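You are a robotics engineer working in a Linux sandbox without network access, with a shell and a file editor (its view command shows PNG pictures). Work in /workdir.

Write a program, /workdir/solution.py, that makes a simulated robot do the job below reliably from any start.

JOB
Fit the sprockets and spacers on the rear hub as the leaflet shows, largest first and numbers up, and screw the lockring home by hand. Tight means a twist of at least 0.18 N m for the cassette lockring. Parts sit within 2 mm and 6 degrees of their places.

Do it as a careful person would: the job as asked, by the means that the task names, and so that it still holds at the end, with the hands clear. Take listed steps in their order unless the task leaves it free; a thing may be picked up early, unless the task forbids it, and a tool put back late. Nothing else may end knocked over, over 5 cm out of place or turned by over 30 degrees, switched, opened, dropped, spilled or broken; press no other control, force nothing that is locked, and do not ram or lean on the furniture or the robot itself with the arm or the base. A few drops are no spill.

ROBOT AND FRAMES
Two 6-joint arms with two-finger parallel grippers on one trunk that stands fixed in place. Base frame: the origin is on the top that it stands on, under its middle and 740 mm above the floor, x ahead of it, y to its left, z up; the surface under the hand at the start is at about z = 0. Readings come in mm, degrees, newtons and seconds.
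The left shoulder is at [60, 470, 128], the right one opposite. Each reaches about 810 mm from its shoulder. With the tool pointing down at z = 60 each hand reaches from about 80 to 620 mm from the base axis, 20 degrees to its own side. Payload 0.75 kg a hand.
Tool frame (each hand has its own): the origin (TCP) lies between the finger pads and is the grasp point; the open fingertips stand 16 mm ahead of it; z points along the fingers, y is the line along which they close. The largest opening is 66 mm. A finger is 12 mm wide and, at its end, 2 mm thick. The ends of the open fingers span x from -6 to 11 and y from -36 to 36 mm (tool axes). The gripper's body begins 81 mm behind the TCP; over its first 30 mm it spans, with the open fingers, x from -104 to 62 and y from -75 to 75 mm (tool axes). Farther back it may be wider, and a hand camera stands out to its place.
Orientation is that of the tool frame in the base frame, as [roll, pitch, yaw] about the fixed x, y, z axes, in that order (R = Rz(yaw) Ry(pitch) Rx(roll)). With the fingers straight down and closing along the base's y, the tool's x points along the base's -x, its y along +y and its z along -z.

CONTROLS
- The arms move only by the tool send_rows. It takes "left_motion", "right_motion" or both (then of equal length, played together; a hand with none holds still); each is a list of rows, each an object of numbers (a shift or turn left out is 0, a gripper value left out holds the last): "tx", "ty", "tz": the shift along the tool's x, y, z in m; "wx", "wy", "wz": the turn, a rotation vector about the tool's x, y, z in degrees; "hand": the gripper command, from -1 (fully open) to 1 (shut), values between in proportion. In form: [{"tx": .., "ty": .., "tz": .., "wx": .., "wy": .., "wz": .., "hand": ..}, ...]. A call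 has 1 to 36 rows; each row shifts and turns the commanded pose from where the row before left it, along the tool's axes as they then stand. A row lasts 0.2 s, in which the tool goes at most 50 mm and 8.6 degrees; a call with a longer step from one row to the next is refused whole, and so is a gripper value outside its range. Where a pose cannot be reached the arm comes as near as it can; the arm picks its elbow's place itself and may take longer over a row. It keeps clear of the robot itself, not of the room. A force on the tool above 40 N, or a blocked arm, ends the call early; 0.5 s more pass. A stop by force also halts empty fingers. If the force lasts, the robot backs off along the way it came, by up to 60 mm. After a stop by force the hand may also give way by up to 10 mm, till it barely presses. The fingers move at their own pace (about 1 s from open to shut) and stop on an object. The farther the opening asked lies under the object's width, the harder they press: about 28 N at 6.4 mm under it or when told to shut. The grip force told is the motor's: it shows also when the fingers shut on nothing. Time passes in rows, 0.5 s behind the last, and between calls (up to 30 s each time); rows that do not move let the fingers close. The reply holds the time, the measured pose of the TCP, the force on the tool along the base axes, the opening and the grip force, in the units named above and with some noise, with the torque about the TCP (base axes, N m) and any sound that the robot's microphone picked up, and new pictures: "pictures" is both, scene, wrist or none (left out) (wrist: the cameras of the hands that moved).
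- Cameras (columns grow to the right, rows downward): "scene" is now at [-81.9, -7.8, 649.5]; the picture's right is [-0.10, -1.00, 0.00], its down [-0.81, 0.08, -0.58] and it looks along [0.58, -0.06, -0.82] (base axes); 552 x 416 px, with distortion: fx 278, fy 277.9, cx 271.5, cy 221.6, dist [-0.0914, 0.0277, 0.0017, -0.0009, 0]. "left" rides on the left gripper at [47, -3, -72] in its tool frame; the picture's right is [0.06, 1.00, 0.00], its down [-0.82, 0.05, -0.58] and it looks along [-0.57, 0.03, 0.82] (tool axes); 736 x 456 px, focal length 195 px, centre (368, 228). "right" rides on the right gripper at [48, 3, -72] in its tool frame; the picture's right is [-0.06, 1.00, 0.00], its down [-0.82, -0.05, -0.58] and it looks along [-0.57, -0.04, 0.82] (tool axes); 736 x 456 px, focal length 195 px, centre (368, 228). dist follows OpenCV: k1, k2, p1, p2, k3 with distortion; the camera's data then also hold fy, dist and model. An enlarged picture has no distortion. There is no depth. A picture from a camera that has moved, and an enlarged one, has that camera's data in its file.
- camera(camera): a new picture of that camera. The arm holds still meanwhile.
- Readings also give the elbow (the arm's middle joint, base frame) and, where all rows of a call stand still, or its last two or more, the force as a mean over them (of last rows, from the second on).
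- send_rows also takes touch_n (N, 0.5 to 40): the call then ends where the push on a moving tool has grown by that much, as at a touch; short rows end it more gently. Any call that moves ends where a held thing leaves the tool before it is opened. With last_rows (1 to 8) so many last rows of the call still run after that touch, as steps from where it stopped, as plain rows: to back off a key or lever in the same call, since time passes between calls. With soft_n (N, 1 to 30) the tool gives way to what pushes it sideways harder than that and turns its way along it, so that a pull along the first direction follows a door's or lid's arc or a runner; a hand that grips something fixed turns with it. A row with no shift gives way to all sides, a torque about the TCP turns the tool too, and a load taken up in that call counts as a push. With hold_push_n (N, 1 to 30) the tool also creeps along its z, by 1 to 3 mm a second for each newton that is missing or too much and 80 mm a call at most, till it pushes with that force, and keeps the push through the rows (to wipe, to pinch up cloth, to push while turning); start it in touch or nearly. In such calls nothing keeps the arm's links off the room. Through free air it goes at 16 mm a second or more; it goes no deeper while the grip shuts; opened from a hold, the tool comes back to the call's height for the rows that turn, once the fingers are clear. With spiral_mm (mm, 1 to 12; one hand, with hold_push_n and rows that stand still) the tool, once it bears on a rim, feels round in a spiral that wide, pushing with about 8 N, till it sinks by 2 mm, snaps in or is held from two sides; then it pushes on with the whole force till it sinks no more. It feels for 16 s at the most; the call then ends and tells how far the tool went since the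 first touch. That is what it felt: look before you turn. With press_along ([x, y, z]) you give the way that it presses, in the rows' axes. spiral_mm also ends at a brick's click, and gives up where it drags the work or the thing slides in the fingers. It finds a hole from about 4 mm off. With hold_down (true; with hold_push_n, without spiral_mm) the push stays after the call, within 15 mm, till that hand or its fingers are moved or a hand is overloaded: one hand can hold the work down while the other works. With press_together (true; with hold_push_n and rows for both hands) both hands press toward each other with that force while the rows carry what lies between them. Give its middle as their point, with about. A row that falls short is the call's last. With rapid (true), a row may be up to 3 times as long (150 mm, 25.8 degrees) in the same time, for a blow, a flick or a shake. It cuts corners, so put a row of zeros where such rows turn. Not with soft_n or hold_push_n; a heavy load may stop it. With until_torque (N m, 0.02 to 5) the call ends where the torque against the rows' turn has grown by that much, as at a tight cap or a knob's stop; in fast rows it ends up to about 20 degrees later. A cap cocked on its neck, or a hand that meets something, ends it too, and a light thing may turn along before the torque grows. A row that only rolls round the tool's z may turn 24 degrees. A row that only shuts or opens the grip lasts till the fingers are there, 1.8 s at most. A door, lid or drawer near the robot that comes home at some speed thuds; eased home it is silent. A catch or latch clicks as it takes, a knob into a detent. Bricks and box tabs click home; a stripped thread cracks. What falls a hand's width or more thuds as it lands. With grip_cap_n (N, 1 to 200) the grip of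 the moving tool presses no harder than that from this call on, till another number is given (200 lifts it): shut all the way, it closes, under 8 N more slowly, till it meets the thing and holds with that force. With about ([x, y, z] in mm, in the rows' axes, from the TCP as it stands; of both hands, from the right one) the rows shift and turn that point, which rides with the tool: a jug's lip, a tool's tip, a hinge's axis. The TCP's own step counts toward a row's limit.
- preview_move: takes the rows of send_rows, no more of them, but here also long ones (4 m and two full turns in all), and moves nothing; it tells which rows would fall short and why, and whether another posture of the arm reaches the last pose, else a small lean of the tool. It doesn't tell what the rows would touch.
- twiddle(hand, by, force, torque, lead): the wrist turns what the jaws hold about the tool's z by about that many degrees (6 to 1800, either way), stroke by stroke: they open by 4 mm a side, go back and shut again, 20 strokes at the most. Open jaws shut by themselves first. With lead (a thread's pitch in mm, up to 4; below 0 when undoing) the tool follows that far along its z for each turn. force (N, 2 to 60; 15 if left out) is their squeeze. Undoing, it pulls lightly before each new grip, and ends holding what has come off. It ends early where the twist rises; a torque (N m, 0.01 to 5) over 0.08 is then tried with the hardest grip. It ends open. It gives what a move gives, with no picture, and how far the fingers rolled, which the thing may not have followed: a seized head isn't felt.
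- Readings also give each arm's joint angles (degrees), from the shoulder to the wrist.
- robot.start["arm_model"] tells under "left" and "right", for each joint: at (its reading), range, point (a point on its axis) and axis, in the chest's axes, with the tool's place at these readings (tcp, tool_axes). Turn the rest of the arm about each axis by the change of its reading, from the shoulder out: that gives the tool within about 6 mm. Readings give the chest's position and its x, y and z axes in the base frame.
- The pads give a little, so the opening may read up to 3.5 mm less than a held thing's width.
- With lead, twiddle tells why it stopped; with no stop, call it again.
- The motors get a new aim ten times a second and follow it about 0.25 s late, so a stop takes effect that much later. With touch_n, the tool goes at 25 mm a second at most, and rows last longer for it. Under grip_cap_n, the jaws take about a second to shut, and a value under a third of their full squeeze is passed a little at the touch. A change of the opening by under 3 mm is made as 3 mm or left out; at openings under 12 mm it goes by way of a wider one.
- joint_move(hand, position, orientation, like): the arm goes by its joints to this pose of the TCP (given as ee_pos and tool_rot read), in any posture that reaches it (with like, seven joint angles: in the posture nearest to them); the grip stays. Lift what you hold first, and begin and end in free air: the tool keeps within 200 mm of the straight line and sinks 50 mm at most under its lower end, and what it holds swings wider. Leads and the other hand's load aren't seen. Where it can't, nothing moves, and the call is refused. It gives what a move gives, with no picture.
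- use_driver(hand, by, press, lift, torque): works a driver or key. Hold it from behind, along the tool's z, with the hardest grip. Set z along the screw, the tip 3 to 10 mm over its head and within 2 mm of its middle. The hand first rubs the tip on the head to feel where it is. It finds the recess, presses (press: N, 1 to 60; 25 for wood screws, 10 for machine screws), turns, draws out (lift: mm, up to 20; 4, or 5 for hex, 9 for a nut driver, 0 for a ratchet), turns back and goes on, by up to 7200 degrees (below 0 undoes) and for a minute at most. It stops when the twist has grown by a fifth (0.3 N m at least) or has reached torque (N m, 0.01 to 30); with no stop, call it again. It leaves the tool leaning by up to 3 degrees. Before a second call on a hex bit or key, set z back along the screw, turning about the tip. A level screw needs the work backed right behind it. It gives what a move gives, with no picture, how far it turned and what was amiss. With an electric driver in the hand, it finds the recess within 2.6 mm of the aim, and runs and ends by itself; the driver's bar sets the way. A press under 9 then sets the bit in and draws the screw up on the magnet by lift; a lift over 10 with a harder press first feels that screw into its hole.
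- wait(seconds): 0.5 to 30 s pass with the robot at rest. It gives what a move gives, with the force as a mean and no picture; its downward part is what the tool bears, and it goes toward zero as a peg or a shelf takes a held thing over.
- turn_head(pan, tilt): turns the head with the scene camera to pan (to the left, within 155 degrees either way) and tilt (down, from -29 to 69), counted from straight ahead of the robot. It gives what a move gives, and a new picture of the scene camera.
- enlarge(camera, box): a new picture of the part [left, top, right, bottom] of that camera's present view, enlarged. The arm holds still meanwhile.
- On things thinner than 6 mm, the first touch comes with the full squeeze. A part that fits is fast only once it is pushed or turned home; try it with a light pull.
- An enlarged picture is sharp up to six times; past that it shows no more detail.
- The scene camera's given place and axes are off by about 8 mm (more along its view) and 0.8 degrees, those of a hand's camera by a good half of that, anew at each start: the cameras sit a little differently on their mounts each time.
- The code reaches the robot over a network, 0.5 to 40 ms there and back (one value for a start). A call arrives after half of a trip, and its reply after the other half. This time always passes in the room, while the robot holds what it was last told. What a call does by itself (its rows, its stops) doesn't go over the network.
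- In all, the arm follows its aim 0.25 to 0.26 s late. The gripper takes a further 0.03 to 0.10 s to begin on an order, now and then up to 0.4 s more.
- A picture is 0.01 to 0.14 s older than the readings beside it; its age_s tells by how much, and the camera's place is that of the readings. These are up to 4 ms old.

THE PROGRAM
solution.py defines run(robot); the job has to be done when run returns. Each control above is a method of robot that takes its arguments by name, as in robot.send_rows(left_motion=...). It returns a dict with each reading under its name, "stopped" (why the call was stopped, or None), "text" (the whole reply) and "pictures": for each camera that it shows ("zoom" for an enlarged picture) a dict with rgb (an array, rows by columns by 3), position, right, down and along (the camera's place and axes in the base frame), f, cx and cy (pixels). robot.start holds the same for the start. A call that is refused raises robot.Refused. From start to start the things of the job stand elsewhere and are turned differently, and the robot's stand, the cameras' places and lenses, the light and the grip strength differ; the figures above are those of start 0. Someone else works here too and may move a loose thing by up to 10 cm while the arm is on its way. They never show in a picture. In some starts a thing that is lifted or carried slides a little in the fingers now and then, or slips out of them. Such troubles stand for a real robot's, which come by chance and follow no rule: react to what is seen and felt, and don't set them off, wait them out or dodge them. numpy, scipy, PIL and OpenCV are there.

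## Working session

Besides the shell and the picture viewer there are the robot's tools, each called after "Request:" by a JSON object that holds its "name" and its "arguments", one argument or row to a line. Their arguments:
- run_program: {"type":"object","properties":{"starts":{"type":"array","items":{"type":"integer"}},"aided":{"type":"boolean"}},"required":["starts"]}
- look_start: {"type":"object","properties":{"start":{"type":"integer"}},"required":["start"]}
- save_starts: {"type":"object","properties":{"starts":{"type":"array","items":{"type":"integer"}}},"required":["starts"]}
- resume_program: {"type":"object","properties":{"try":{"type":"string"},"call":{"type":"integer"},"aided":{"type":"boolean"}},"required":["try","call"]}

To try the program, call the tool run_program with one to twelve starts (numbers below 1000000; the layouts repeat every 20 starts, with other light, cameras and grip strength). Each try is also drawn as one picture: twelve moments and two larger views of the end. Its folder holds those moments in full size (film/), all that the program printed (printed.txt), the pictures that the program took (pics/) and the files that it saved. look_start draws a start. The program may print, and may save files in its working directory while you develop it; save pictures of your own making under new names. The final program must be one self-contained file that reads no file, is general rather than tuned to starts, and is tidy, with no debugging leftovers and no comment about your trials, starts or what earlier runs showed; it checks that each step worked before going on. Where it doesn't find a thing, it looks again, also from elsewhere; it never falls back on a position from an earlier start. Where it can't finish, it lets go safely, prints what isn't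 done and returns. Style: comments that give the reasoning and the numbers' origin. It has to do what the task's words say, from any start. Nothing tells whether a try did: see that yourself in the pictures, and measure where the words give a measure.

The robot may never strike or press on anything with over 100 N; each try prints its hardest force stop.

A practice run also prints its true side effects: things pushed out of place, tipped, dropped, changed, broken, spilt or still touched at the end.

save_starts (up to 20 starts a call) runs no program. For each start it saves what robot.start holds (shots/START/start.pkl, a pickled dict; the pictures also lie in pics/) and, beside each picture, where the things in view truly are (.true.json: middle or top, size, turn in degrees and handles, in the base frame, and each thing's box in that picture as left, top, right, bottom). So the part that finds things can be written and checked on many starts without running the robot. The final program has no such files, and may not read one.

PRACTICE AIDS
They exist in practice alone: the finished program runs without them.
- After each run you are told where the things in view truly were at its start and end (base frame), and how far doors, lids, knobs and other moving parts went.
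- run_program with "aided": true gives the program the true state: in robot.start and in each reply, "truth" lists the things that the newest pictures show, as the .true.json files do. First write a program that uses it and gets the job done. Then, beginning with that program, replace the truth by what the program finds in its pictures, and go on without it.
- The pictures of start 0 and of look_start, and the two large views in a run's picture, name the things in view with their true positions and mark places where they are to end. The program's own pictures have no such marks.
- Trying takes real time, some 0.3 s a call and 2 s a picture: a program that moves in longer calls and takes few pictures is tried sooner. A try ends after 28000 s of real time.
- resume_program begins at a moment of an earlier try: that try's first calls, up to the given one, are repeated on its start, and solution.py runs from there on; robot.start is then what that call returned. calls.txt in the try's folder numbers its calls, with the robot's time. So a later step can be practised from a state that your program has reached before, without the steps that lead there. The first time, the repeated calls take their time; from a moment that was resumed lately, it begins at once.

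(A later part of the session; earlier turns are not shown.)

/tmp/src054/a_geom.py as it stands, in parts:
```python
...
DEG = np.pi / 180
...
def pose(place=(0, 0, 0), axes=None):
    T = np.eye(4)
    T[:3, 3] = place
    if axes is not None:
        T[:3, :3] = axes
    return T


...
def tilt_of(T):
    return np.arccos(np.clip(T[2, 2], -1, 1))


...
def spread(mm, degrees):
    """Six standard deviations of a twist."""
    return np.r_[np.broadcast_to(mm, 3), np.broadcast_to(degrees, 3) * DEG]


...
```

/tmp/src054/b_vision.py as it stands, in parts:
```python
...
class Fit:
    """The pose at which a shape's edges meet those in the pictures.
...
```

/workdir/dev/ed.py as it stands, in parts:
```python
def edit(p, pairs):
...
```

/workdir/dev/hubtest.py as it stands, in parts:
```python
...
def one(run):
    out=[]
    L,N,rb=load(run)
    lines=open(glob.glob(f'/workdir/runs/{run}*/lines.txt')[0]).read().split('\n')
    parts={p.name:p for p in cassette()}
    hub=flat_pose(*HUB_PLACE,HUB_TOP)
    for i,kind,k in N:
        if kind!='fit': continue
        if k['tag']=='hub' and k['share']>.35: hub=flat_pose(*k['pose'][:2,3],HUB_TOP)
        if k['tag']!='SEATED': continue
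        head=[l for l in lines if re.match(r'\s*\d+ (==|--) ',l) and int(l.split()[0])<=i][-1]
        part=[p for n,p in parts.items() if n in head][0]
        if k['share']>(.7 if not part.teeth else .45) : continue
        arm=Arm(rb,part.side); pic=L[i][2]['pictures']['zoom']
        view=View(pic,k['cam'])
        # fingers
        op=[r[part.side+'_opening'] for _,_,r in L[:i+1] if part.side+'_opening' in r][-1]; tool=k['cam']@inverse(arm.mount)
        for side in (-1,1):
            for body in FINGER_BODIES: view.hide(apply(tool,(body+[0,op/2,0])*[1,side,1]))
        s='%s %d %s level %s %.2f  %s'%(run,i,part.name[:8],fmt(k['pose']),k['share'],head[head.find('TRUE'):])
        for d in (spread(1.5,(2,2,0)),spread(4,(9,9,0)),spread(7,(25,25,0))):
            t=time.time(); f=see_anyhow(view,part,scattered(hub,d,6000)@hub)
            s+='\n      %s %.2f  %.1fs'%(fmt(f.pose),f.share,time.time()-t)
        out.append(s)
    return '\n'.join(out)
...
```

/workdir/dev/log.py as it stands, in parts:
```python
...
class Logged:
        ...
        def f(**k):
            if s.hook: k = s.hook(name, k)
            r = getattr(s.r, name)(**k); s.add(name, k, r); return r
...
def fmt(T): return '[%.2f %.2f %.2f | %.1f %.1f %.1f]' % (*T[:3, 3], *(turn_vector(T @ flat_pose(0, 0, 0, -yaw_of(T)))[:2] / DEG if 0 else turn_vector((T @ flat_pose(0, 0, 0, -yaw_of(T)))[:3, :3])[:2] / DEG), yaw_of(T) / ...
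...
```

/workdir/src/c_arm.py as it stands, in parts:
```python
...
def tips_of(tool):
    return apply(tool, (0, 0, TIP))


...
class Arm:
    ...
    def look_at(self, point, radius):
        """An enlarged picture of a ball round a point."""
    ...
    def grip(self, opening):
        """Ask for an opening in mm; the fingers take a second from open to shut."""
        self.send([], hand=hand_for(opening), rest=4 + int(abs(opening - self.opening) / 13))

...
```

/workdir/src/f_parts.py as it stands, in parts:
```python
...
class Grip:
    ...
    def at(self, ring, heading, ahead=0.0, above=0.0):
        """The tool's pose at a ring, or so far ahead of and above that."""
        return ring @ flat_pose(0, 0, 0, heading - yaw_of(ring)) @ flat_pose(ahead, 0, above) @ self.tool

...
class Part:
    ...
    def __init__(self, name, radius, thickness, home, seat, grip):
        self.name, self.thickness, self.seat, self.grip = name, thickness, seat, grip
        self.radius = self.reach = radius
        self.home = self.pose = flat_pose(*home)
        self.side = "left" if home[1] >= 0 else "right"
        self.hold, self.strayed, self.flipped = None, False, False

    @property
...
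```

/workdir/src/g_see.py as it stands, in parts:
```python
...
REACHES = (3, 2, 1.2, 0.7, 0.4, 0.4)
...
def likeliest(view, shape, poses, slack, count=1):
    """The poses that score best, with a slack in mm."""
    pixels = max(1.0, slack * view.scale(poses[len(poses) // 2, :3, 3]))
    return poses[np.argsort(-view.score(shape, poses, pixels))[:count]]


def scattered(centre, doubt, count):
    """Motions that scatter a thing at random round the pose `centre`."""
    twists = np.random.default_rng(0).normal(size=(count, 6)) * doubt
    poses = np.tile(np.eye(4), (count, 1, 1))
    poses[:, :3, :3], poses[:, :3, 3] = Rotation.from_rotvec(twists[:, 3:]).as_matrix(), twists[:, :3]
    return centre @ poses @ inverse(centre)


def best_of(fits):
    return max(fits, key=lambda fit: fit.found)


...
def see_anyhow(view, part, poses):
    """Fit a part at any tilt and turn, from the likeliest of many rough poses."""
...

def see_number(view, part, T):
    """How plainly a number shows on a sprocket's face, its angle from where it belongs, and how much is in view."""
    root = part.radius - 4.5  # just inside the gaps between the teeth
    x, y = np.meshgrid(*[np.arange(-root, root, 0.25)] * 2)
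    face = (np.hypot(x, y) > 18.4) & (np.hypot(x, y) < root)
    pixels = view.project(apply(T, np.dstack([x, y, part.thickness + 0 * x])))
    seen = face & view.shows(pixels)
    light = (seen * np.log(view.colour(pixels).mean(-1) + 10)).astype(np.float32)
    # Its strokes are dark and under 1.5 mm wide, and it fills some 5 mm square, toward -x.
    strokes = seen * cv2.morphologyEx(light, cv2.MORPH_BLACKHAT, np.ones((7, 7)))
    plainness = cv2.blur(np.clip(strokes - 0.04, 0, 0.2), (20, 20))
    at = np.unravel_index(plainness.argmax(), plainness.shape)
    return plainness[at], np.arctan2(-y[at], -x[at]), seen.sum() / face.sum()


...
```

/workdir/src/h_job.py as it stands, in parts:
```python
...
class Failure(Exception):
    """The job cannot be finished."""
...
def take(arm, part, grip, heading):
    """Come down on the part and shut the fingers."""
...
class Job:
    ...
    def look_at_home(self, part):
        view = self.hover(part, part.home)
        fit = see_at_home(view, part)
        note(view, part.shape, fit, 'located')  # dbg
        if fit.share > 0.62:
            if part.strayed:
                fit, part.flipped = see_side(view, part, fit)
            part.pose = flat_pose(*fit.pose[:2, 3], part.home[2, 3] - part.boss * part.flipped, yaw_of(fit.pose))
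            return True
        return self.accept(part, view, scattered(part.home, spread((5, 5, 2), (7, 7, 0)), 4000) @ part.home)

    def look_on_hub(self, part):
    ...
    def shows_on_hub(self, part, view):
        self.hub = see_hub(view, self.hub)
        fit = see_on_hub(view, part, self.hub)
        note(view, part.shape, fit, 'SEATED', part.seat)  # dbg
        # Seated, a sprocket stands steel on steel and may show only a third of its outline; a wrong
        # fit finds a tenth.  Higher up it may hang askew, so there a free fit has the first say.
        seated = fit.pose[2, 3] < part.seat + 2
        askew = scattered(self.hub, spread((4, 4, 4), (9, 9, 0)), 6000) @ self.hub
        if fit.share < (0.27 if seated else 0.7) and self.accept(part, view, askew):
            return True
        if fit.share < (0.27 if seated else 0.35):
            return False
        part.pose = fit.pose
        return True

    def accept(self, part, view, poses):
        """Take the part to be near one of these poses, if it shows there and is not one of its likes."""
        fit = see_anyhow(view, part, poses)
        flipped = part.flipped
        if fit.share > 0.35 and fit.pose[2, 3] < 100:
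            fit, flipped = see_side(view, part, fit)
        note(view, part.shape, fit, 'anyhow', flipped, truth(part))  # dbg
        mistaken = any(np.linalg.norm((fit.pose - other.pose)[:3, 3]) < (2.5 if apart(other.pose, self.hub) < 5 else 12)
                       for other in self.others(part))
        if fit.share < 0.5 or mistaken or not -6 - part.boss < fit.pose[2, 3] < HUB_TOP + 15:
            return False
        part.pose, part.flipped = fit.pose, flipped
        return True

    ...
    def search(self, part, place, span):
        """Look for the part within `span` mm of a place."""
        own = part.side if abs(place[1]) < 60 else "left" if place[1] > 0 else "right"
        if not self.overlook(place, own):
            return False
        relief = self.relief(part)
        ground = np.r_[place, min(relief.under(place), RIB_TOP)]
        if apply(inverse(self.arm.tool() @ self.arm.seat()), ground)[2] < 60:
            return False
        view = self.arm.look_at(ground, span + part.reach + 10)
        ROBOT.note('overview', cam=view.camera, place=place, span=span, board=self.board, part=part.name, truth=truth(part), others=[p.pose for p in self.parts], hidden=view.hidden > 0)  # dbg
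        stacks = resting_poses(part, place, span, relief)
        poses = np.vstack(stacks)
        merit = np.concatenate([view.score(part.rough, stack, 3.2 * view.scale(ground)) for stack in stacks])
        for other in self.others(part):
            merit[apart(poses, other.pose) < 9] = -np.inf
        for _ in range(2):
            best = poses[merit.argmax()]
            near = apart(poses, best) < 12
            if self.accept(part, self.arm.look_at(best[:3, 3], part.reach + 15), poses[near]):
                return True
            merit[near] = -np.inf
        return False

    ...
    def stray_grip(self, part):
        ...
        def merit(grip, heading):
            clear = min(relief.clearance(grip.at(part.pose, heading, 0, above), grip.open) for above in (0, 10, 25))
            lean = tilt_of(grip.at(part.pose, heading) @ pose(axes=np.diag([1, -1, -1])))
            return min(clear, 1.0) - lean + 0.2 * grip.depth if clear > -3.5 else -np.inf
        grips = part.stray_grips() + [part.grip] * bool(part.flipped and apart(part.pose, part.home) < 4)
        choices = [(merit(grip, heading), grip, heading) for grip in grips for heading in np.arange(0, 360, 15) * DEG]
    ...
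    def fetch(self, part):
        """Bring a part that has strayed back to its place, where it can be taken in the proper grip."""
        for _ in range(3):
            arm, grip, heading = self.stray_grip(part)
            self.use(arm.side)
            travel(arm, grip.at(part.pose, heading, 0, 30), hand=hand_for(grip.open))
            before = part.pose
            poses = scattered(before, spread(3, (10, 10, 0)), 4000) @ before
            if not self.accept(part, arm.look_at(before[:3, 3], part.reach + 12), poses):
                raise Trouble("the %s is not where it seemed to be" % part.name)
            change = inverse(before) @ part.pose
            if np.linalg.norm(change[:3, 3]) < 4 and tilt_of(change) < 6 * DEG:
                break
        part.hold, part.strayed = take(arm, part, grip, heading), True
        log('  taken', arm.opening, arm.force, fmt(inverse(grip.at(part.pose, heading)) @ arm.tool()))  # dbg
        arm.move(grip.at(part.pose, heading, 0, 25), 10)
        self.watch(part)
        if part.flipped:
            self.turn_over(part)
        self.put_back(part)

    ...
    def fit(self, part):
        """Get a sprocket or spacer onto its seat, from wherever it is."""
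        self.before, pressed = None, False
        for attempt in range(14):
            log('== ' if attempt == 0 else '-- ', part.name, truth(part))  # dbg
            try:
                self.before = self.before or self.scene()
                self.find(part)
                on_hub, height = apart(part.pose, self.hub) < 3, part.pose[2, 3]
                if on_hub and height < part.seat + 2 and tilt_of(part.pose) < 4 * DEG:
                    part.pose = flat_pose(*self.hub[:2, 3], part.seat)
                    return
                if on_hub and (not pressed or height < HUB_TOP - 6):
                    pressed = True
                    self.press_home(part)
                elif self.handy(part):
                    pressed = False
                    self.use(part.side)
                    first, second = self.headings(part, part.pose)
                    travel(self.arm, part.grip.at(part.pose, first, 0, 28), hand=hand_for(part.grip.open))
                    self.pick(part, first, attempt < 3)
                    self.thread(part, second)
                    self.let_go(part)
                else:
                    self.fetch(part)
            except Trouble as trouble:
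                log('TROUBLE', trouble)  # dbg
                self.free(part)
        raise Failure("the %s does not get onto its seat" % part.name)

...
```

```bash
cd /workdir && cat dev/ed.py && cat > /tmp/e.py <<'E'
exec(open('/workdir/dev/ed.py').read())
edit('g_see.py',[('''def see_number(view''','''def see_hanging(view, part, hub):
    """Fit a part that has not gone down over the splines and hangs on their top, more or less askew."""
    fits = [see_anyhow(view, part, scattered(hub, spread(mm, (tilt, tilt, 0)), 6000) @ hub)
            for mm, tilt in ((4, 9), (7, 25))]
    # Plain circles lose a small sprocket among the larger ones under it, so its teeth are tried too.
    poses = scattered(hub, spread(1.5, 6), 8000) @ hub
    starts = likeliest(view, part.shape, poses, 0.8, 8)
    return best_of(fits + [Fit([(view, part.shape)], start, spread(3, 6), REACHES) for start in starts])


def see_number(view''')])
E
python3 /tmp/e.py; python3 - <<'E'
s=open('/workdir/dev/hubtest.py').read()
a=s.index("        for d in (spread(1.5"); b=s.index("        out.append")
s=s[:a]+"        t=time.time(); f=see_hanging(view,part,hub); s+='\\n      %s %.2f  %.1fs'%(fmt(f.pose),f.share,time.time()-t)\n"+s[b:]
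open('/workdir/dev/hubtest.py','w').write(s)
E
python3 dev/hubtest.py 055_start12 055_start15 055_start4 046_start23 046_start26 046_start33 046_start36 054_start51 2>&1 | paste - - | sed 's/level \[[^]]*\]//; s/(-80 [^)]*)//g' | cut -c1-200
```

```text
def edit(p, pairs):
    p='/workdir/src/'+p; s=open(p).read()
    for a,b in pairs:
        if isinstance(a,tuple):
            i=s.index(a[0]); j=s.index(a[1],i); s=s[:i]+b+s[j:]
        else:
            assert a in s,(p,a); s=s.replace(a,b)
    open(p,'w').write(s)
055_start12 57 sprocket  0.15  TRUE (24 7 153 y-12 t44)	      [26.78 0.57 153.10 | -31.7 -25.7 -61.6] 0.29  1.7s
055_start12 61 sprocket  0.17  TRUE (24 7 153 y-12 t44)	      [27.25 3.29 149.57 | -35.1 -26.9 -2.7] 0.82  1.6s
055_start15 57 sprocket  0.20  TRUE (29 -1 157 y-2 t13)	      [29.96 -0.72 151.80 | 7.5 -10.0 -2.4] 0.72  1.7s
055_start15 61 sprocket  0.17  TRUE (29 -1 157 y-2 t13)	      [29.97 -0.64 151.95 | 7.5 -10.0 -2.4] 0.85  1.7s
055_start15 69 sprocket  0.19  TRUE (31 -2 157 y-4 t15)	      [31.27 -0.94 151.76 | 13.5 5.8 -3.6] 0.81  1.6s
055_start15 75 sprocket  0.20  TRUE (31 -2 157 y-4 t15)	      [31.04 -0.81 151.60 | 13.5 5.7 -3.6] 0.79  1.6s
055_start15 148 first sp  0.24  TRUE   (29 -2 149 y-12 t27)	      [29.67 -1.15 147.80 | 27.6 -1.8 4.6] 0.75  0.7s
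055_start15 156 first sp  0.14  TRUE   (30 -3 149 y-12 t33)	      [29.96 -2.17 147.38 | 33.4 1.0 0.4] 0.61  0.7s
055_start15 306 second s  0.28  TRUE  (31 4 150 y-18 t28) (31 1 135 y35 t0)	      [31.26 2.95 148.27 | -26.6 9.7 7.4] 0.74  0.7s
055_start15 332 15-tooth  0.22  TRUE (30 0 157 y3 t8)	      [30.17 -0.13 155.92 | -7.5 3.5 2.3] 0.90  1.0s
055_start15 335 15-tooth  0.23  TRUE (30 0 157 y3 t8)	      [30.14 -0.19 155.82 | -7.4 3.4 2.4] 0.92  1.0s
055_start15 474 third sp  0.38  TRUE (30 2 150 y-16 t22) (142 79 17 y102 t128) (31 1 135 y35 t0)	      [30.58 2.22 147.95 | -13.9 -17.5 -3.1] 0.73  0.7s
055_start15 487 third sp  0.38  TRUE (30 2 150 y-15 t22) (142 79 17 y102 t128) (31 1 135 y35 t0)	      [30.38 2.25 147.95 | -13.3 -18.5 0.8] 0.76  0.7s
055_start15 559 13-tooth  0.11  TRUE (28 5 152 y0 t22)	      [28.38 4.83 151.24 | -16.7 -15.1 1.8] 0.88  0.9s
055_start4 66 sprocket  0.13  TRUE (27 1 157 y3 t14)	      [28.98 0.54 151.87 | -3.3 -13.7 3.5] 0.79  1.6s
055_start4 144 17-tooth  0.14  TRUE (32 1 153 y-3 t8)	      [33.16 0.45 153.22 | -1.0 7.4 -3.4] 0.95  1.0s
055_start4 160 17-tooth  0.17  TRUE (31 -2 152 y-8 t21)	      [31.88 -1.51 151.62 | 19.5 8.0 -6.8] 0.86  1.1s
055_start4 178 17-tooth  0.18  TRUE (31 -2 152 y-8 t21)	      [31.89 -1.55 151.90 | 19.7 7.7 -6.6] 0.91  1.1s
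055_start4 195 17-tooth  0.14  TRUE (31 -1 152 y-8 t20)	      [32.03 -1.24 151.79 | 18.6 7.7 -6.6] 0.92  1.2s
055_start4 209 17-tooth  0.12  TRUE (31 -1 152 y-8 t21)	      [31.92 -1.16 151.78 | 19.5 7.7 -6.9] 0.90  1.1s
055_start4 223 17-tooth  0.13  TRUE (31 -1 152 y-8 t19)	      [32.12 -0.81 152.17 | 17.5 6.8 -6.4] 0.90  1.1s
055_start4 239 17-tooth  0.14  TRUE (31 -1 153 y-8 t18)	      [31.83 -1.31 152.81 | 17.4 3.6 -7.1] 0.88  1.1s
055_start4 255 17-tooth  0.15  TRUE (31 -3 151 y-14 t28)	      [31.32 -2.78 151.28 | 26.8 6.9 -11.4] 0.90  1.1s
055_start4 263 17-tooth  0.09  TRUE (31 -3 151 y-14 t28)	      [31.37 -2.88 151.72 | 20.1 4.9 -9.5] 0.89  1.1s
055_start4 275 17-tooth  0.12  TRUE (31 -9 151 y-27 t27)	      [31.25 -8.77 150.87 | 27.3 0.2 -109.3] 0.82  1.1s
055_start4 356 second s  0.26  TRUE  (31 -2 150 y-32 t28) (30 0 135 y-16 t0)	      [31.26 -1.70 148.42 | 24.7 14.1 2.1] 0.71  0.8s
055_start4 366 second s  0.36  TRUE  (32 -2 150 y-32 t27) (30 0 135 y-16 t0)	      [31.55 -1.54 148.22 | 21.5 17.4 0.8] 0.74  0.7s
055_start4 393 15-tooth  0.22  TRUE (31 0 156 y-1 t20)	      [31.38 -0.42 155.57 | 14.4 13.0 0.1] 0.85  1.1s
055_start4 403 15-tooth  0.17  TRUE (29 1 157 y1 t8)	      [30.06 1.05 156.53 | 6.5 5.5 1.1] 0.90  1.0s
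055_start4 505 third sp  0.17  TRUE (33 -5 152 y-20 t20) (30 1 140 y-43 t0) (30 1 135 y-17 t0)	      [33.10 -4.58 150.58 | 18.0 6.7 1.3] 0.81  0.7s
055_start4 581 13-tooth  0.09  TRUE (34 2 152 y-6 t16)	      [34.69 1.98 152.28 | -1.4 16.0 -6.0] 0.92  1.1s
055_start4 660 collared  0.15  TRUE (32 3 154 y6 t10)	      [32.82 1.92 152.69 | -7.2 6.7 5.1] 0.79  0.9s
055_start4 671 collared  0.13  TRUE (30 2 155 y5 t1)	      [31.29 1.30 153.46 | -0.8 -1.5 5.2] 0.79  1.0s
055_start4 674 collared  0.20  TRUE (30 2 155 y5 t1)	      [31.33 1.81 153.27 | -1.5 -0.8 5.2] 0.78  1.0s
046_start23 93 first sp  0.39  TRUE   (29 2 150 y-20 t17)	      [28.17 1.00 148.91 | -10.8 -14.0 -2.0] 0.71  0.7s
046_start26 66 sprocket  0.12  TRUE (28 0 158 y-6 t10)	      [28.87 -0.66 152.90 | -3.0 -9.8 -5.5] 0.75  1.7s
046_start26 78 sprocket  0.11  TRUE (30 -1 159 y-8 t2)	      [29.56 -0.88 153.25 | 2.0 -1.3 -7.9] 0.79  1.6s
046_start33 119 17-tooth  0.44  TRUE (30 1 138 y1 t0)	      [29.25 0.64 148.07 | 6.4 10.0 1.6] 0.26  1.0s
046_start33 225 13-tooth  0.27  TRUE (30 1 151 y0 t10)	      [29.51 0.97 150.85 | 8.1 5.3 0.6] 0.62  1.0s
046_start36 133 17-tooth  0.08  TRUE (-34 -113 48 y-87 t151)	      [30.54 -0.31 150.05 | -7.3 -1.3 1.9] 0.24  1.0s
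046_start36 136 17-tooth  0.05  TRUE (-34 -113 48 y-87 t151)	      [30.68 -0.02 150.93 | -4.7 -7.5 -2.5] 0.23  1.0s
054_start51 162 15-tooth  0.06  TRUE (-11 -119 31 y112 t180)	      [32.55 0.12 150.10 | 2.4 2.8 1.8] 0.26  1.0s
054_start51 165 15-tooth  0.13  TRUE (-11 -119 31 y112 t180)	      [32.88 0.22 150.68 | -2.6 4.2 -1.2] 0.25  0.9s
```

```bash
cd /workdir && cat > /tmp/e.py <<'E'
exec(open('/workdir/dev/ed.py').read())
edit('h_job.py',[
(('''        # Seated, a sprocket stands steel''','''        flipped = part.flipped
'''),'''        # Seated, a sprocket stands steel on steel and may show only 40 % of its outline; a wrong fit finds
        # 10 to 20.  Any other part shows over 70 %, unless it hangs askew.
        faint = part.teeth and fit.pose[2, 3] < part.seat + 2
        if fit.share < (0.4 if faint else 0.7) and self.accept(part, view, see_hanging(view, part, self.hub)):
            return True
        if fit.share < (0.27 if faint else 0.5):
            return False
        part.pose = fit.pose
        return True

    def accept(self, part, view, fit):
        """Take the part to be where a fit puts it, if it shows plainly there and is not one of its likes."""
'''),
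('''        return self.accept(part, view, scattered(part.home, spread((5, 5, 2), (7, 7, 0)), 4000) @ part.home)
''','''        poses = scattered(part.home, spread((5, 5, 2), (7, 7, 0)), 4000) @ part.home
        return self.accept(part, view, see_anyhow(view, part, poses))
'''),
('''            if self.accept(part, self.arm.look_at(best[:3, 3], part.reach + 15), poses[near]):
''','''            view = self.arm.look_at(best[:3, 3], part.reach + 15)
            if self.accept(part, view, see_anyhow(view, part, poses[near])):
'''),
('''            if not self.accept(part, arm.look_at(before[:3, 3], part.reach + 12), poses):
''','''            view = arm.look_at(before[:3, 3], part.reach + 12)
            if not self.accept(part, view, see_anyhow(view, part, poses)):
'''),
('''            if part.strayed:
''','''            if part.fetches:
'''),
('''        part.hold, part.strayed = take(arm, part, grip, heading), True
''','''        part.fetches.append(tips_of(grip.at(part.pose, heading)))
        part.hold = take(arm, part, grip, heading)
'''),
('''            lean = tilt_of(grip.at(part.pose, heading) @ pose(axes=np.diag([1, -1, -1])))
            return min(clear, 1.0) - lean + 0.2 * grip.depth if clear > -3.5 else -np.inf
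''','''            tool = grip.at(part.pose, heading)
            lean = tilt_of(tool @ pose(axes=np.diag([1, -1, -1])))
            failed = sum(np.linalg.norm(tips_of(tool) - tips) < 15 for tips in part.fetches)
            return min(clear, 1.0) - lean + 0.2 * grip.depth - 1.5 * failed if clear > -3.5 else -np.inf
'''),
('''                if on_hub and height < part.seat + 2 and tilt_of(part.pose) < 4 * DEG:
''','''                if on_hub and height < part.seat + 2 and tilt_of(part.pose) < 4 * DEG:
                    # Its height shows to about a millimetre; a spacer takes up three.
                    if height < part.seat - 2.3:
                        raise Failure("a part is missing under the %s" % part.name)
'''),
])
edit('f_parts.py',[('''        self.hold, self.strayed, self.flipped = None, False, False
''','''        self.hold, self.flipped = None, False
        self.fetches = []  # where the fingertips have gone for it after it strayed
''')])
E
python3 /tmp/e.py; grep -n "strayed\|accept(" src/*.py; cat dev/none.py; ./build.sh none; grep -n "fetch\|accept" dev/x24.py
```

```text
src/f_parts.py:83:        self.fetches = []  # where the fingertips have gone for it after it strayed
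src/h_job.py:133:        return self.accept(part, view, see_anyhow(view, part, poses))
src/h_job.py:148:        if fit.share < (0.4 if faint else 0.7) and self.accept(part, view, see_hanging(view, part, self.hub)):
src/h_job.py:155:    def accept(self, part, view, fit):
src/h_job.py:207:            if self.accept(part, view, see_anyhow(view, part, poses[near])):
src/h_job.py:424:        """Bring a part that has strayed back to its place, where it can be taken in the proper grip."""
src/h_job.py:432:            if not self.accept(part, view, see_anyhow(view, part, poses)):
def experiment(robot): whole(robot)
27:                    job.fetch(part)
```

Request:
{"name": "run_program", "arguments": {
  "starts": [61,67,70,72,74,77,78,79,60,66],
  "aided": true
}}

```text
start 61: the program ran to its end; ended at 721 s after 406 calls; force stops 0; side effects: none; picture: runs/056_start61/film.png
truly, at the start (base frame, mm): sprocket cluster middle [335.0, 245.0, 54.0], turned -90.0 degrees; spacer ring middle [210.0, 295.0, 50.0], turned -90.0 degrees; seventeen-tooth sprocket middle [350.0, -145.0, 49.0], turned -90.0 degrees; spacer ring middle [210.0, 227.0, 50.0], turned -90.0 degrees; fifteen-tooth sprocket middle [225.0, -45.0, 49.0], turned -90.0 degrees; spacer ring middle [210.0, 159.0, 50.0], turned -90.0 degrees; thirteen-tooth sprocket middle [345.0, -40.0, 49.0], turned -90.0 degrees; collared sprocket middle [225.0, -140.0, 51.0], turned -90.0 degrees; cassette lockring middle [208.0, 70.0, 37.0], turned -90.0 degrees; rear hub middle [320.0, 70.0, 92.0], turned -90.0 degrees; cassette work board middle [290.0, 70.0, 26.0], turned -90.0 degrees; cassette leaflet middle [582.0, 89.0, 133.0], turned -87.0 degrees
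truly, at the end (base frame, mm): sprocket cluster middle [321.0, 71.0, 128.0], turned -91.0 degrees; seventeen-tooth sprocket middle [321.0, 71.0, 138.0], turned -91.0 degrees; spacer ring middle [321.0, 70.0, 140.0], turned -106.0 degrees; fifteen-tooth sprocket middle [321.0, 71.0, 143.0], turned -92.0 degrees; spacer ring middle [321.0, 70.0, 135.0], turned -106.0 degrees; thirteen-tooth sprocket middle [321.0, 71.0, 148.0], turned -92.0 degrees; collared sprocket middle [321.0, 71.0, 151.0], turned -92.0 degrees; cassette lockring middle [321.0, 71.0, 155.0], turned 106.0 degrees; rear hub middle [321.0, 71.0, 92.0], turned -91.0 degrees; cassette work board middle [290.0, 70.0, 26.0], turned -90.0 degrees; cassette leaflet middle [582.0, 89.0, 133.0], turned -87.0 degrees; spares tin middle [610.0, -415.0, 28.0], turned -96.0 degrees
406 DONE

start 67: the program ran to its end; ended at 676 s after 384 calls; force stops 0; side effects: none; picture: runs/056_start67/film.png
truly, at the start (base frame, mm): sprocket cluster middle [285.0, 195.0, 54.0], turned -90.0 degrees; spacer ring middle [160.0, 245.0, 50.0], turned -90.0 degrees; seventeen-tooth sprocket middle [300.0, -195.0, 49.0], turned -90.0 degrees; spacer ring middle [160.0, 177.0, 50.0], turned -90.0 degrees; fifteen-tooth sprocket middle [175.0, -95.0, 49.0], turned -90.0 degrees; spacer ring middle [160.0, 109.0, 50.0], turned -90.0 degrees; thirteen-tooth sprocket middle [295.0, -90.0, 49.0], turned -90.0 degrees; collared sprocket middle [175.0, -190.0, 51.0], turned -90.0 degrees; cassette lockring middle [158.0, 20.0, 37.0], turned -90.0 degrees; rear hub middle [270.0, 20.0, 92.0], turned -90.0 degrees; cassette leaflet middle [531.0, -76.0, 133.0], turned -95.0 degrees; cassette work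 board middle [240.0, 20.0, 26.0], turned -90.0 degrees
truly, at the end (base frame, mm): sprocket cluster middle [271.0, 22.0, 128.0], turned -90.0 degrees; spacer ring middle [271.0, 21.0, 145.0], turned -111.0 degrees; seventeen-tooth sprocket middle [271.0, 22.0, 138.0], turned -91.0 degrees; spacer ring middle [271.0, 21.0, 140.0], turned -111.0 degrees; fifteen-tooth sprocket middle [271.0, 22.0, 143.0], turned -90.0 degrees; spacer ring middle [271.0, 21.0, 135.0], turned -111.0 degrees; thirteen-tooth sprocket middle [271.0, 21.0, 148.0], turned -91.0 degrees; collared sprocket middle [271.0, 22.0, 151.0], turned -91.0 degrees; cassette lockring middle [271.0, 21.0, 155.0], turned 104.0 degrees; rear hub middle [271.0, 21.0, 92.0], turned -90.0 degrees; cassette work board middle [240.0, 20.0, 26.0], turned -90.0 degrees; cassette leaflet middle [531.0, -76.0, 133.0], turned -95.0 degrees; spares tin middle [560.0, -465.0, 28.0], turned -96.0 degrees; abrasives box middle [560.0, 505.0, 35.0], turned -86.0 degrees
384 DONE

start 70: the program ran to its end; ended at 795 s after 445 calls; force stops 0; side effects: none; picture: runs/056_start70/film.png
truly, at the start (base frame, mm): sprocket cluster middle [285.0, 195.0, 54.0], turned -90.0 degrees; spacer ring middle [160.0, 245.0, 50.0], turned -90.0 degrees; seventeen-tooth sprocket middle [300.0, -195.0, 49.0], turned -90.0 degrees; spacer ring middle [160.0, 177.0, 50.0], turned -90.0 degrees; fifteen-tooth sprocket middle [175.0, -95.0, 49.0], turned -90.0 degrees; spacer ring middle [160.0, 109.0, 50.0], turned -90.0 degrees; thirteen-tooth sprocket middle [295.0, -90.0, 49.0], turned -90.0 degrees; collared sprocket middle [175.0, -190.0, 51.0], turned -90.0 degrees; cassette lockring middle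 [158.0, 20.0, 37.0], turned -90.0 degrees; rear hub middle [270.0, 20.0, 92.0], turned -90.0 degrees; cassette work board middle [240.0, 20.0, 26.0], turned -90.0 degrees; cassette leaflet middle [530.0, -65.0, 133.0], turned -80.0 degrees
truly, at the end (base frame, mm): sprocket cluster middle [269.0, 21.0, 128.0], turned -89.0 degrees; spacer ring middle [269.0, 21.0, 145.0], turned -110.0 degrees; seventeen-tooth sprocket middle [269.0, 22.0, 138.0], turned -90.0 degrees; spacer ring middle [269.0, 21.0, 140.0], turned -112.0 degrees; fifteen-tooth sprocket middle [269.0, 21.0, 143.0], turned -91.0 degrees; spacer ring middle [269.0, 21.0, 135.0], turned -110.0 degrees; thirteen-tooth sprocket middle [269.0, 21.0, 148.0], turned -91.0 degrees; collared sprocket middle [269.0, 21.0, 151.0], turned -91.0 degrees; cassette lockring middle [269.0, 21.0, 155.0], turned 91.0 degrees; rear hub middle [269.0, 21.0, 92.0], turned -90.0 degrees; cassette work board middle [240.0, 20.0, 26.0], turned -90.0 degrees; cassette leaflet middle [530.0, -65.0, 133.0], turned -80.0 degrees; spares tin middle [560.0, -465.0, 28.0], turned -96.0 degrees; abrasives box middle [560.0, 505.0, 35.0], turned -86.0 degrees
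445 DONE

start 72: the program ran to its end; ended at 658 s after 369 calls; force stops 0; side effects: none; picture: runs/056_start72/film.png
truly, at the start (base frame, mm): sprocket cluster middle [335.0, 245.0, 54.0], turned -90.0 degrees; spacer ring middle [210.0, 295.0, 50.0], turned -90.0 degrees; seventeen-tooth sprocket middle [350.0, -145.0, 49.0], turned -90.0 degrees; spacer ring middle [210.0, 227.0, 50.0], turned -90.0 degrees; fifteen-tooth sprocket middle [225.0, -45.0, 49.0], turned -90.0 degrees; spacer ring middle [210.0, 159.0, 50.0], turned -90.0 degrees; thirteen-tooth sprocket middle [345.0, -40.0, 49.0], turned -90.0 degrees; collared sprocket middle [225.0, -140.0, 51.0], turned -90.0 degrees; cassette lockring middle [208.0, 70.0, 37.0], turned -90.0 degrees; rear hub middle [320.0, 70.0, 92.0], turned -90.0 degrees; cassette work board middle [290.0, 70.0, 26.0], turned -90.0 degrees; cassette leaflet middle [582.0, 173.0, 133.0], turned -85.0 degrees
truly, at the end (base frame, mm): sprocket cluster middle [320.0, 71.0, 128.0], turned -92.0 degrees; spacer ring middle [320.0, 71.0, 145.0], turned -106.0 degrees; seventeen-tooth sprocket middle [320.0, 71.0, 138.0], turned -92.0 degrees; spacer ring middle [320.0, 71.0, 140.0], turned -106.0 degrees; fifteen-tooth sprocket middle [320.0, 71.0, 143.0], turned -92.0 degrees; spacer ring middle [320.0, 71.0, 135.0], turned -107.0 degrees; thirteen-tooth sprocket middle [320.0, 71.0, 148.0], turned -92.0 degrees; collared sprocket middle [320.0, 71.0, 151.0], turned -92.0 degrees; cassette lockring middle [320.0, 71.0, 155.0], turned 107.0 degrees; rear hub middle [320.0, 71.0, 92.0], turned -91.0 degrees; cassette work board middle [290.0, 70.0, 26.0], turned -90.0 degrees; cassette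 leaflet middle [582.0, 173.0, 133.0], turned -85.0 degrees; spares tin middle [610.0, -415.0, 28.0], turned -96.0 degrees
369 DONE

start 74: the program ran to its end; ended at 784 s after 428 calls; force stops 0; side effects: none; picture: runs/056_start74/film.png
truly, at the start (base frame, mm): sprocket cluster middle [285.0, 195.0, 54.0], turned -90.0 degrees; spacer ring middle [160.0, 245.0, 50.0], turned -90.0 degrees; seventeen-tooth sprocket middle [300.0, -195.0, 49.0], turned -90.0 degrees; spacer ring middle [160.0, 177.0, 50.0], turned -90.0 degrees; fifteen-tooth sprocket middle [175.0, -95.0, 49.0], turned -90.0 degrees; spacer ring middle [160.0, 109.0, 50.0], turned -90.0 degrees; thirteen-tooth sprocket middle [295.0, -90.0, 49.0], turned -90.0 degrees; collared sprocket middle [175.0, -190.0, 51.0], turned -90.0 degrees; cassette lockring middle [158.0, 20.0, 37.0], turned -90.0 degrees; rear hub middle [270.0, 20.0, 92.0], turned -90.0 degrees; cassette leaflet middle [514.0, 104.0, 133.0], turned -87.0 degrees; cassette work board middle [240.0, 20.0, 26.0], turned -90.0 degrees
truly, at the end (base frame, mm): sprocket cluster middle [272.0, 21.0, 128.0], turned -90.0 degrees; spacer ring middle [271.0, 21.0, 145.0], turned -113.0 degrees; seventeen-tooth sprocket middle [271.0, 21.0, 138.0], turned -90.0 degrees; spacer ring middle [271.0, 21.0, 140.0], turned -112.0 degrees; fifteen-tooth sprocket middle [271.0, 21.0, 143.0], turned -91.0 degrees; spacer ring middle [271.0, 21.0, 135.0], turned -111.0 degrees; thirteen-tooth sprocket middle [271.0, 21.0, 148.0], turned -91.0 degrees; collared sprocket middle [271.0, 21.0, 151.0], turned -91.0 degrees; cassette lockring middle [271.0, 21.0, 155.0], turned 69.0 degrees; rear hub middle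 [271.0, 21.0, 92.0], turned -90.0 degrees; cassette leaflet middle [514.0, 104.0, 133.0], turned -87.0 degrees; cassette work board middle [240.0, 21.0, 26.0], turned -90.0 degrees; spares tin middle [560.0, -465.0, 28.0], turned -96.0 degrees; abrasives box middle [560.0, 505.0, 35.0], turned -86.0 degrees
428 DONE

start 77: the program ran to its end; ended at 654 s after 365 calls; force stops 0; side effects: none; picture: runs/056_start77/film.png
truly, at the start (base frame, mm): sprocket cluster middle [285.0, 195.0, 54.0], turned -90.0 degrees; spacer ring middle [160.0, 245.0, 50.0], turned -90.0 degrees; seventeen-tooth sprocket middle [300.0, -195.0, 49.0], turned -90.0 degrees; spacer ring middle [160.0, 177.0, 50.0], turned -90.0 degrees; fifteen-tooth sprocket middle [175.0, -95.0, 49.0], turned -90.0 degrees; spacer ring middle [160.0, 109.0, 50.0], turned -90.0 degrees; thirteen-tooth sprocket middle [295.0, -90.0, 49.0], turned -90.0 degrees; collared sprocket middle [175.0, -190.0, 51.0], turned -90.0 degrees; cassette lockring middle [158.0, 20.0, 37.0], turned -90.0 degrees; rear hub middle [270.0, 20.0, 92.0], turned -90.0 degrees; cassette leaflet middle [515.0, -30.0, 133.0], turned -83.0 degrees; cassette work board middle [240.0, 20.0, 26.0], turned -90.0 degrees
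truly, at the end (base frame, mm): sprocket cluster middle [270.0, 21.0, 128.0], turned -92.0 degrees; spacer ring middle [271.0, 21.0, 145.0], turned -111.0 degrees; seventeen-tooth sprocket middle [270.0, 21.0, 138.0], turned -91.0 degrees; spacer ring middle [270.0, 21.0, 140.0], turned -112.0 degrees; fifteen-tooth sprocket middle [271.0, 21.0, 143.0], turned -91.0 degrees; spacer ring middle [270.0, 20.0, 135.0], turned -110.0 degrees; thirteen-tooth sprocket middle [271.0, 21.0, 148.0], turned -91.0 degrees; collared sprocket middle [270.0, 21.0, 151.0], turned -92.0 degrees; cassette lockring middle [270.0, 21.0, 155.0], turned 95.0 degrees; rear hub middle [270.0, 21.0, 92.0], turned -91.0 degrees; cassette work board middle [240.0, 20.0, 26.0], turned -90.0 degrees; cassette leaflet middle [515.0, -30.0, 133.0], turned -83.0 degrees; spares tin middle [560.0, -465.0, 28.0], turned -96.0 degrees; abrasives box middle [560.0, 505.0, 35.0], turned -86.0 degrees
365 DONE

start 78: the program ran to its end; ended at 745 s after 418 calls; force stops 0; side effects: none; picture: runs/056_start78/film.png
truly, at the start (base frame, mm): sprocket cluster middle [285.0, 195.0, 54.0], turned -90.0 degrees; spacer ring middle [160.0, 245.0, 50.0], turned -90.0 degrees; seventeen-tooth sprocket middle [300.0, -195.0, 49.0], turned -90.0 degrees; spacer ring middle [160.0, 177.0, 50.0], turned -90.0 degrees; fifteen-tooth sprocket middle [175.0, -95.0, 49.0], turned -90.0 degrees; spacer ring middle [160.0, 109.0, 50.0], turned -90.0 degrees; thirteen-tooth sprocket middle [295.0, -90.0, 49.0], turned -90.0 degrees; collared sprocket middle [175.0, -190.0, 51.0], turned -90.0 degrees; cassette lockring middle [158.0, 20.0, 37.0], turned -90.0 degrees; rear hub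 middle [270.0, 20.0, 92.0], turned -90.0 degrees; cassette leaflet middle [507.0, -68.0, 133.0], turned -87.0 degrees; cassette work board middle [240.0, 20.0, 26.0], turned -90.0 degrees
truly, at the end (base frame, mm): sprocket cluster middle [270.0, 21.0, 128.0], turned -91.0 degrees; spacer ring middle [270.0, 21.0, 145.0], turned -112.0 degrees; seventeen-tooth sprocket middle [270.0, 21.0, 138.0], turned -89.0 degrees; spacer ring middle [270.0, 21.0, 140.0], turned -112.0 degrees; fifteen-tooth sprocket middle [270.0, 21.0, 143.0], turned -90.0 degrees; spacer ring middle [269.0, 21.0, 135.0], turned -113.0 degrees; thirteen-tooth sprocket middle [269.0, 21.0, 148.0], turned -91.0 degrees; collared sprocket middle [269.0, 21.0, 151.0], turned -91.0 degrees; cassette lockring middle [270.0, 21.0, 154.0], turned 100.0 degrees; rear hub middle [270.0, 21.0, 92.0], turned -90.0 degrees; cassette work board middle [240.0, 20.0, 26.0], turned -90.0 degrees; cassette leaflet middle [507.0, -68.0, 133.0], turned -87.0 degrees; spares tin middle [560.0, -465.0, 28.0], turned -96.0 degrees; abrasives box middle [560.0, 505.0, 35.0], turned -86.0 degrees
418 DONE

start 79: the program ran to its end; ended at 987 s after 505 calls; force stops 0; side effects: none; picture: runs/056_start79/film.png
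truly, at the start (base frame, mm): sprocket cluster middle [285.0, 195.0, 54.0], turned -90.0 degrees; spacer ring middle [160.0, 245.0, 50.0], turned -90.0 degrees; seventeen-tooth sprocket middle [300.0, -195.0, 49.0], turned -90.0 degrees; spacer ring middle [160.0, 177.0, 50.0], turned -90.0 degrees; fifteen-tooth sprocket middle [175.0, -95.0, 49.0], turned -90.0 degrees; spacer ring middle [160.0, 109.0, 50.0], turned -90.0 degrees; thirteen-tooth sprocket middle [295.0, -90.0, 49.0], turned -90.0 degrees; collared sprocket middle [175.0, -190.0, 51.0], turned -90.0 degrees; cassette lockring middle [158.0, 20.0, 37.0], turned -90.0 degrees; rear hub middle [270.0, 20.0, 92.0], turned -90.0 degrees; cassette leaflet middle [521.0, 133.0, 133.0], turned -85.0 degrees; cassette work board middle [240.0, 20.0, 26.0], turned -90.0 degrees
truly, at the end (base frame, mm): sprocket cluster middle [271.0, 22.0, 128.0], turned -91.0 degrees; spacer ring middle [271.0, 22.0, 145.0], turned -116.0 degrees; seventeen-tooth sprocket middle [271.0, 22.0, 138.0], turned -90.0 degrees; spacer ring middle [271.0, 22.0, 140.0], turned -112.0 degrees; fifteen-tooth sprocket middle [271.0, 22.0, 143.0], turned -91.0 degrees; spacer ring middle [271.0, 22.0, 135.0], turned -112.0 degrees; thirteen-tooth sprocket middle [271.0, 22.0, 148.0], turned -91.0 degrees; collared sprocket middle [271.0, 22.0, 151.0], turned -92.0 degrees; cassette lockring middle [271.0, 22.0, 155.0], turned 30.0 degrees; rear hub middle [271.0, 22.0, 92.0], turned -90.0 degrees; cassette leaflet middle [521.0, 133.0, 133.0], turned -85.0 degrees; cassette work board middle [240.0, 21.0, 26.0], turned -90.0 degrees; spares tin middle [560.0, -465.0, 28.0], turned -96.0 degrees; abrasives box middle [560.0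, 505.0, 35.0], turned -86.0 degrees
505 DONE

start 60: the program ran to its end; ended at 1241 s after 721 calls; force stops 0; side effects: none; picture: runs/056_start60/film.png
truly, at the start (base frame, mm): sprocket cluster middle [385.0, 195.0, 54.0], turned -90.0 degrees; spacer ring middle [260.0, 245.0, 50.0], turned -90.0 degrees; seventeen-tooth sprocket middle [400.0, -195.0, 49.0], turned -90.0 degrees; spacer ring middle [260.0, 177.0, 50.0], turned -90.0 degrees; fifteen-tooth sprocket middle [275.0, -95.0, 49.0], turned -90.0 degrees; spacer ring middle [260.0, 109.0, 50.0], turned -90.0 degrees; thirteen-tooth sprocket middle [395.0, -90.0, 49.0], turned -90.0 degrees; collared sprocket middle [275.0, -190.0, 51.0], turned -90.0 degrees; cassette lockring middle [258.0, 20.0, 37.0], turned -90.0 degrees; rear hub middle [370.0, 20.0, 92.0], turned -90.0 degrees; cassette work board middle [340.0, 20.0, 26.0], turned -90.0 degrees; cassette leaflet middle [609.0, 77.0, 133.0], turned -84.0 degrees
truly, at the end (base frame, mm): sprocket cluster middle [371.0, 20.0, 128.0], turned -90.0 degrees; seventeen-tooth sprocket middle [371.0, 20.0, 138.0], turned -91.0 degrees; spacer ring middle [371.0, 19.0, 140.0], turned -106.0 degrees; fifteen-tooth sprocket middle [371.0, 20.0, 143.0], turned -92.0 degrees; spacer ring middle [371.0, 20.0, 135.0], turned -106.0 degrees; thirteen-tooth sprocket middle [371.0, 20.0, 148.0], turned -92.0 degrees; collared sprocket middle [371.0, 20.0, 151.0], turned -92.0 degrees; cassette lockring middle [371.0, 20.0, 154.0], turned 71.0 degrees; rear hub middle [371.0, 20.0, 92.0], turned -91.0 degrees; cassette work board middle [340.0, 20.0, 26.0], turned -90.0 degrees; cassette leaflet middle [609.0, 77.0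, 133.0], turned -84.0 degrees
721 DONE

start 66: the program ran to its end; ended at 321 s after 185 calls; force stops 0; side effects: none; picture: runs/056_start66/film.png
truly, at the start (base frame, mm): sprocket cluster middle [385.0, 245.0, 54.0], turned -90.0 degrees; spacer ring middle [260.0, 295.0, 50.0], turned -90.0 degrees; seventeen-tooth sprocket middle [400.0, -145.0, 49.0], turned -90.0 degrees; spacer ring middle [260.0, 227.0, 50.0], turned -90.0 degrees; fifteen-tooth sprocket middle [275.0, -45.0, 49.0], turned -90.0 degrees; spacer ring middle [260.0, 159.0, 50.0], turned -90.0 degrees; thirteen-tooth sprocket middle [395.0, -40.0, 49.0], turned -90.0 degrees; collared sprocket middle [275.0, -140.0, 51.0], turned -90.0 degrees; cassette lockring middle [258.0, 70.0, 37.0], turned -90.0 degrees; rear hub middle [370.0, 70.0, 92.0], turned -90.0 degrees; cassette work board middle [340.0, 70.0, 26.0], turned -90.0 degrees; cassette leaflet middle [639.0, 178.0, 133.0], turned -91.0 degrees
truly, at the end (base frame, mm): sprocket cluster middle [370.0, 71.0, 128.0], turned -90.0 degrees; spacer ring middle [260.0, 295.0, 50.0], turned -90.0 degrees; seventeen-tooth sprocket middle [371.0, 71.0, 144.0], turned -90.0 degrees; spacer ring middle [260.0, 227.0, 50.0], turned -90.0 degrees; fifteen-tooth sprocket middle [275.0, -45.0, 49.0], turned -90.0 degrees; spacer ring middle [371.0, 71.0, 135.0], turned -100.0 degrees; thirteen-tooth sprocket middle [395.0, -40.0, 49.0], turned -90.0 degrees; collared sprocket middle [275.0, -140.0, 51.0], turned -90.0 degrees; cassette lockring middle [258.0, 70.0, 37.0], turned -90.0 degrees; rear hub middle [370.0, 71.0, 92.0], turned -90.0 degrees; cassette work board middle [340.0, 70.0, 26.0],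 turned -90.0 degrees; cassette leaflet middle [639.0, 178.0, 133.0], turned -91.0 degrees
Not finished: the 17-tooth sprocket does not get onto its seat.  Still to be fitted: 17-tooth sprocket, second spacer, 15-tooth sprocket, third spacer, 13-tooth sprocket, collared sprocket, lockring.
185 DONE
```

```bash
cd /workdir; grep -v station runs/056_start66/lines.txt | sed -n '/== *17/,$p' | cut -c1-180 | head -70
```

```text
113 ==  17-tooth sprocket TRUE (60 -215 49 y0 t0)
118  located  [60.31 -215.25 48.44 | -0.1 0.3 -0.0] sh 0.98
126  held     [59.70 -216.51 49.33 | 0.2 2.4 1.8] sh 0.86 moved [-0.6  -1.27  1.33  0.25  2.4   1.78] 65.1
126    grip: depth 1.2 tilt 2.6 65.1
129  held     [55.35 -219.81 192.89 | 3.8 3.7 2.9] sh 0.82 moved [-2.13 -0.83  1.42  4.02  0.66  0.62] 64.4
131   attempt 
133  held     [27.90 -0.19 156.97 | 2.4 -6.0 0.1] sh 0.80 moved [-0.13  0.19  0.05 -0.25  0.13 -0.03] 64.4
133  hub      [31.07 -0.13 152.99 | 0.0 0.0 0.0] sh 0.78
134   press  [-1.86 -0.04 -0.06 | 0.2 -7.7 0.3] [-2.8  0.  -4.   7. ] [ 2.8 10.7  5.5]
135   press  [-0.96 0.41 0.30 | 0.1 -7.2 -0.0] [ 1.66  0.   -4.    7.  ] [ -5.5 -13.8  -1.3]
136   press  [-0.76 0.26 -0.04 | -0.3 -5.9 0.1] [ 3.22 -0.01 -4.    6.  ] [ -8.2 -17.5  -1.6]
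137   press  [0.98 0.54 -0.37 | -0.3 -4.8 0.1] [ 4.58 -0.01 -4.    4.5 ] [ -8.5 -17.3  -3.4]
138   press  [1.61 0.87 -1.02 | -0.4 -2.8 0.2] [ 5.38 -0.19 -4.    3.  ] [ -7.2 -16.7  -2.1]
139   press  [0.90 0.42 -1.06 | 0.3 -0.5 0.1] [ 1.    0.87 -7.    0.  ] [ -4.3 -10.9  -2. ]
140   press  [0.77 0.52 -2.74 | 1.0 -0.8 -0.4] [  0.9    0.42 -11.     0.  ] [1.7 3.1 3.9]
141  held     [31.44 0.31 150.60 | 1.1 0.0 0.1] sh 0.70 moved [-0.12 -0.33  0.35 -0.11  0.41  0.51] 64.2
141   on [0.53 0.26 -2.40 | 1.0 -0.4 0.1]
145   wedged still? 0.11
145 --  17-tooth sprocket TRUE (31 1 144 y0 t10)
147  hub      [31.64 0.50 153.00 | 0.0 -0.0 0.1] sh 0.76
147  SEATED   [31.71 0.74 142.73 | 8.6 3.8 0.1] sh 0.99 137
147 TROUBLE the right arm finds no posture
148 --  17-tooth sprocket TRUE (31 1 144 y0 t10)
150  hub      [31.59 0.32 153.00 | 0.0 -0.0 -0.1] sh 0.79
150  SEATED   [31.70 0.54 142.97 | 8.7 3.8 0.1] sh 0.99 137
150 TROUBLE the right arm finds no posture
151 --  17-tooth sprocket TRUE (31 1 144 y0 t10)
153  hub      [31.63 0.54 153.00 | -0.0 -0.0 -0.1] sh 0.78
153  SEATED   [31.72 0.72 142.86 | 8.7 3.9 0.1] sh 0.99 137
153 TROUBLE the right arm finds no posture
154 --  17-tooth sprocket TRUE (31 1 144 y0 t10)
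156  hub      [31.72 0.47 153.00 | -0.0 -0.0 0.0] sh 0.80
156  SEATED   [31.82 0.67 142.95 | 8.7 3.9 0.1] sh 1.00 137
156 TROUBLE the right arm finds no posture
157 --  17-tooth sprocket TRUE (31 1 144 y0 t10)
159  hub      [31.62 0.15 153.00 | 0.0 0.0 -0.0] sh 0.75
159  SEATED   [31.71 0.43 143.09 | 8.7 3.8 0.1] sh 0.99 137
159 TROUBLE the right arm finds no posture
160 --  17-tooth sprocket TRUE (31 1 144 y0 t10)
162  hub      [31.57 0.28 153.00 | 0.0 0.0 0.0] sh 0.82
162  SEATED   [31.69 0.51 143.05 | 8.6 3.8 0.1] sh 0.98 137
162 TROUBLE the right arm finds no posture
163 --  17-tooth sprocket TRUE (31 1 144 y0 t10)
165  hub      [31.85 0.27 153.00 | -0.0 -0.0 -0.0] sh 0.89
165  SEATED   [31.92 0.48 142.69 | 8.7 3.8 0.1] sh 0.99 137
165 TROUBLE the right arm finds no posture
166 --  17-tooth sprocket TRUE (31 1 144 y0 t10)
168  hub      [31.54 0.38 153.00 | 0.0 0.0 0.1] sh 0.76
168  SEATED   [31.64 0.62 143.01 | 8.6 3.8 0.1] sh 0.98 137
168 TROUBLE the right arm finds no posture
169 --  17-tooth sprocket TRUE (31 1 144 y0 t10)
171  hub      [31.84 0.39 153.00 | 0.0 -0.0 -0.0] sh 0.78
171  SEATED   [31.93 0.60 142.82 | 8.7 3.9 0.1] sh 0.99 137
171 TROUBLE the right arm finds no posture
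172 --  17-tooth sprocket TRUE (31 1 144 y0 t10)
174  hub      [31.61 0.29 153.00 | 0.0 -0.0 -0.0] sh 0.79
174  SEATED   [31.72 0.52 142.91 | 8.6 3.8 0.1] sh 0.95 137
174 TROUBLE the right arm finds no posture
175 --  17-tooth sprocket TRUE (31 1 144 y0 t10)
177  hub      [31.88 0.13 152.99 | 0.0 -0.0 0.0] sh 0.83
177  SEATED   [31.91 0.31 142.22 | 8.6 3.9 0.1] sh 0.97 137
177 TROUBLE the right arm finds no posture
178 --  17-tooth sprocket TRUE (31 1 144 y0 t10)
180  hub      [31.67 0.59 153.00 | 0.0 -0.0 -0.0] sh 0.80
180  SEATED   [31.75 0.80 142.80 | 8.7 3.8 0.1] sh 0.96 137
180 TROUBLE the right arm finds no posture
181 --  17-tooth sprocket TRUE (31 1 144 y0 t10)
183  hub      [31.76 0.44 153.00 | -0.0 -0.0 -0.0] sh 0.81
183  SEATED   [31.85 0.65 142.95 | 8.7 3.8 0.1] sh 0.99 137
183 TROUBLE the right arm finds no posture
```

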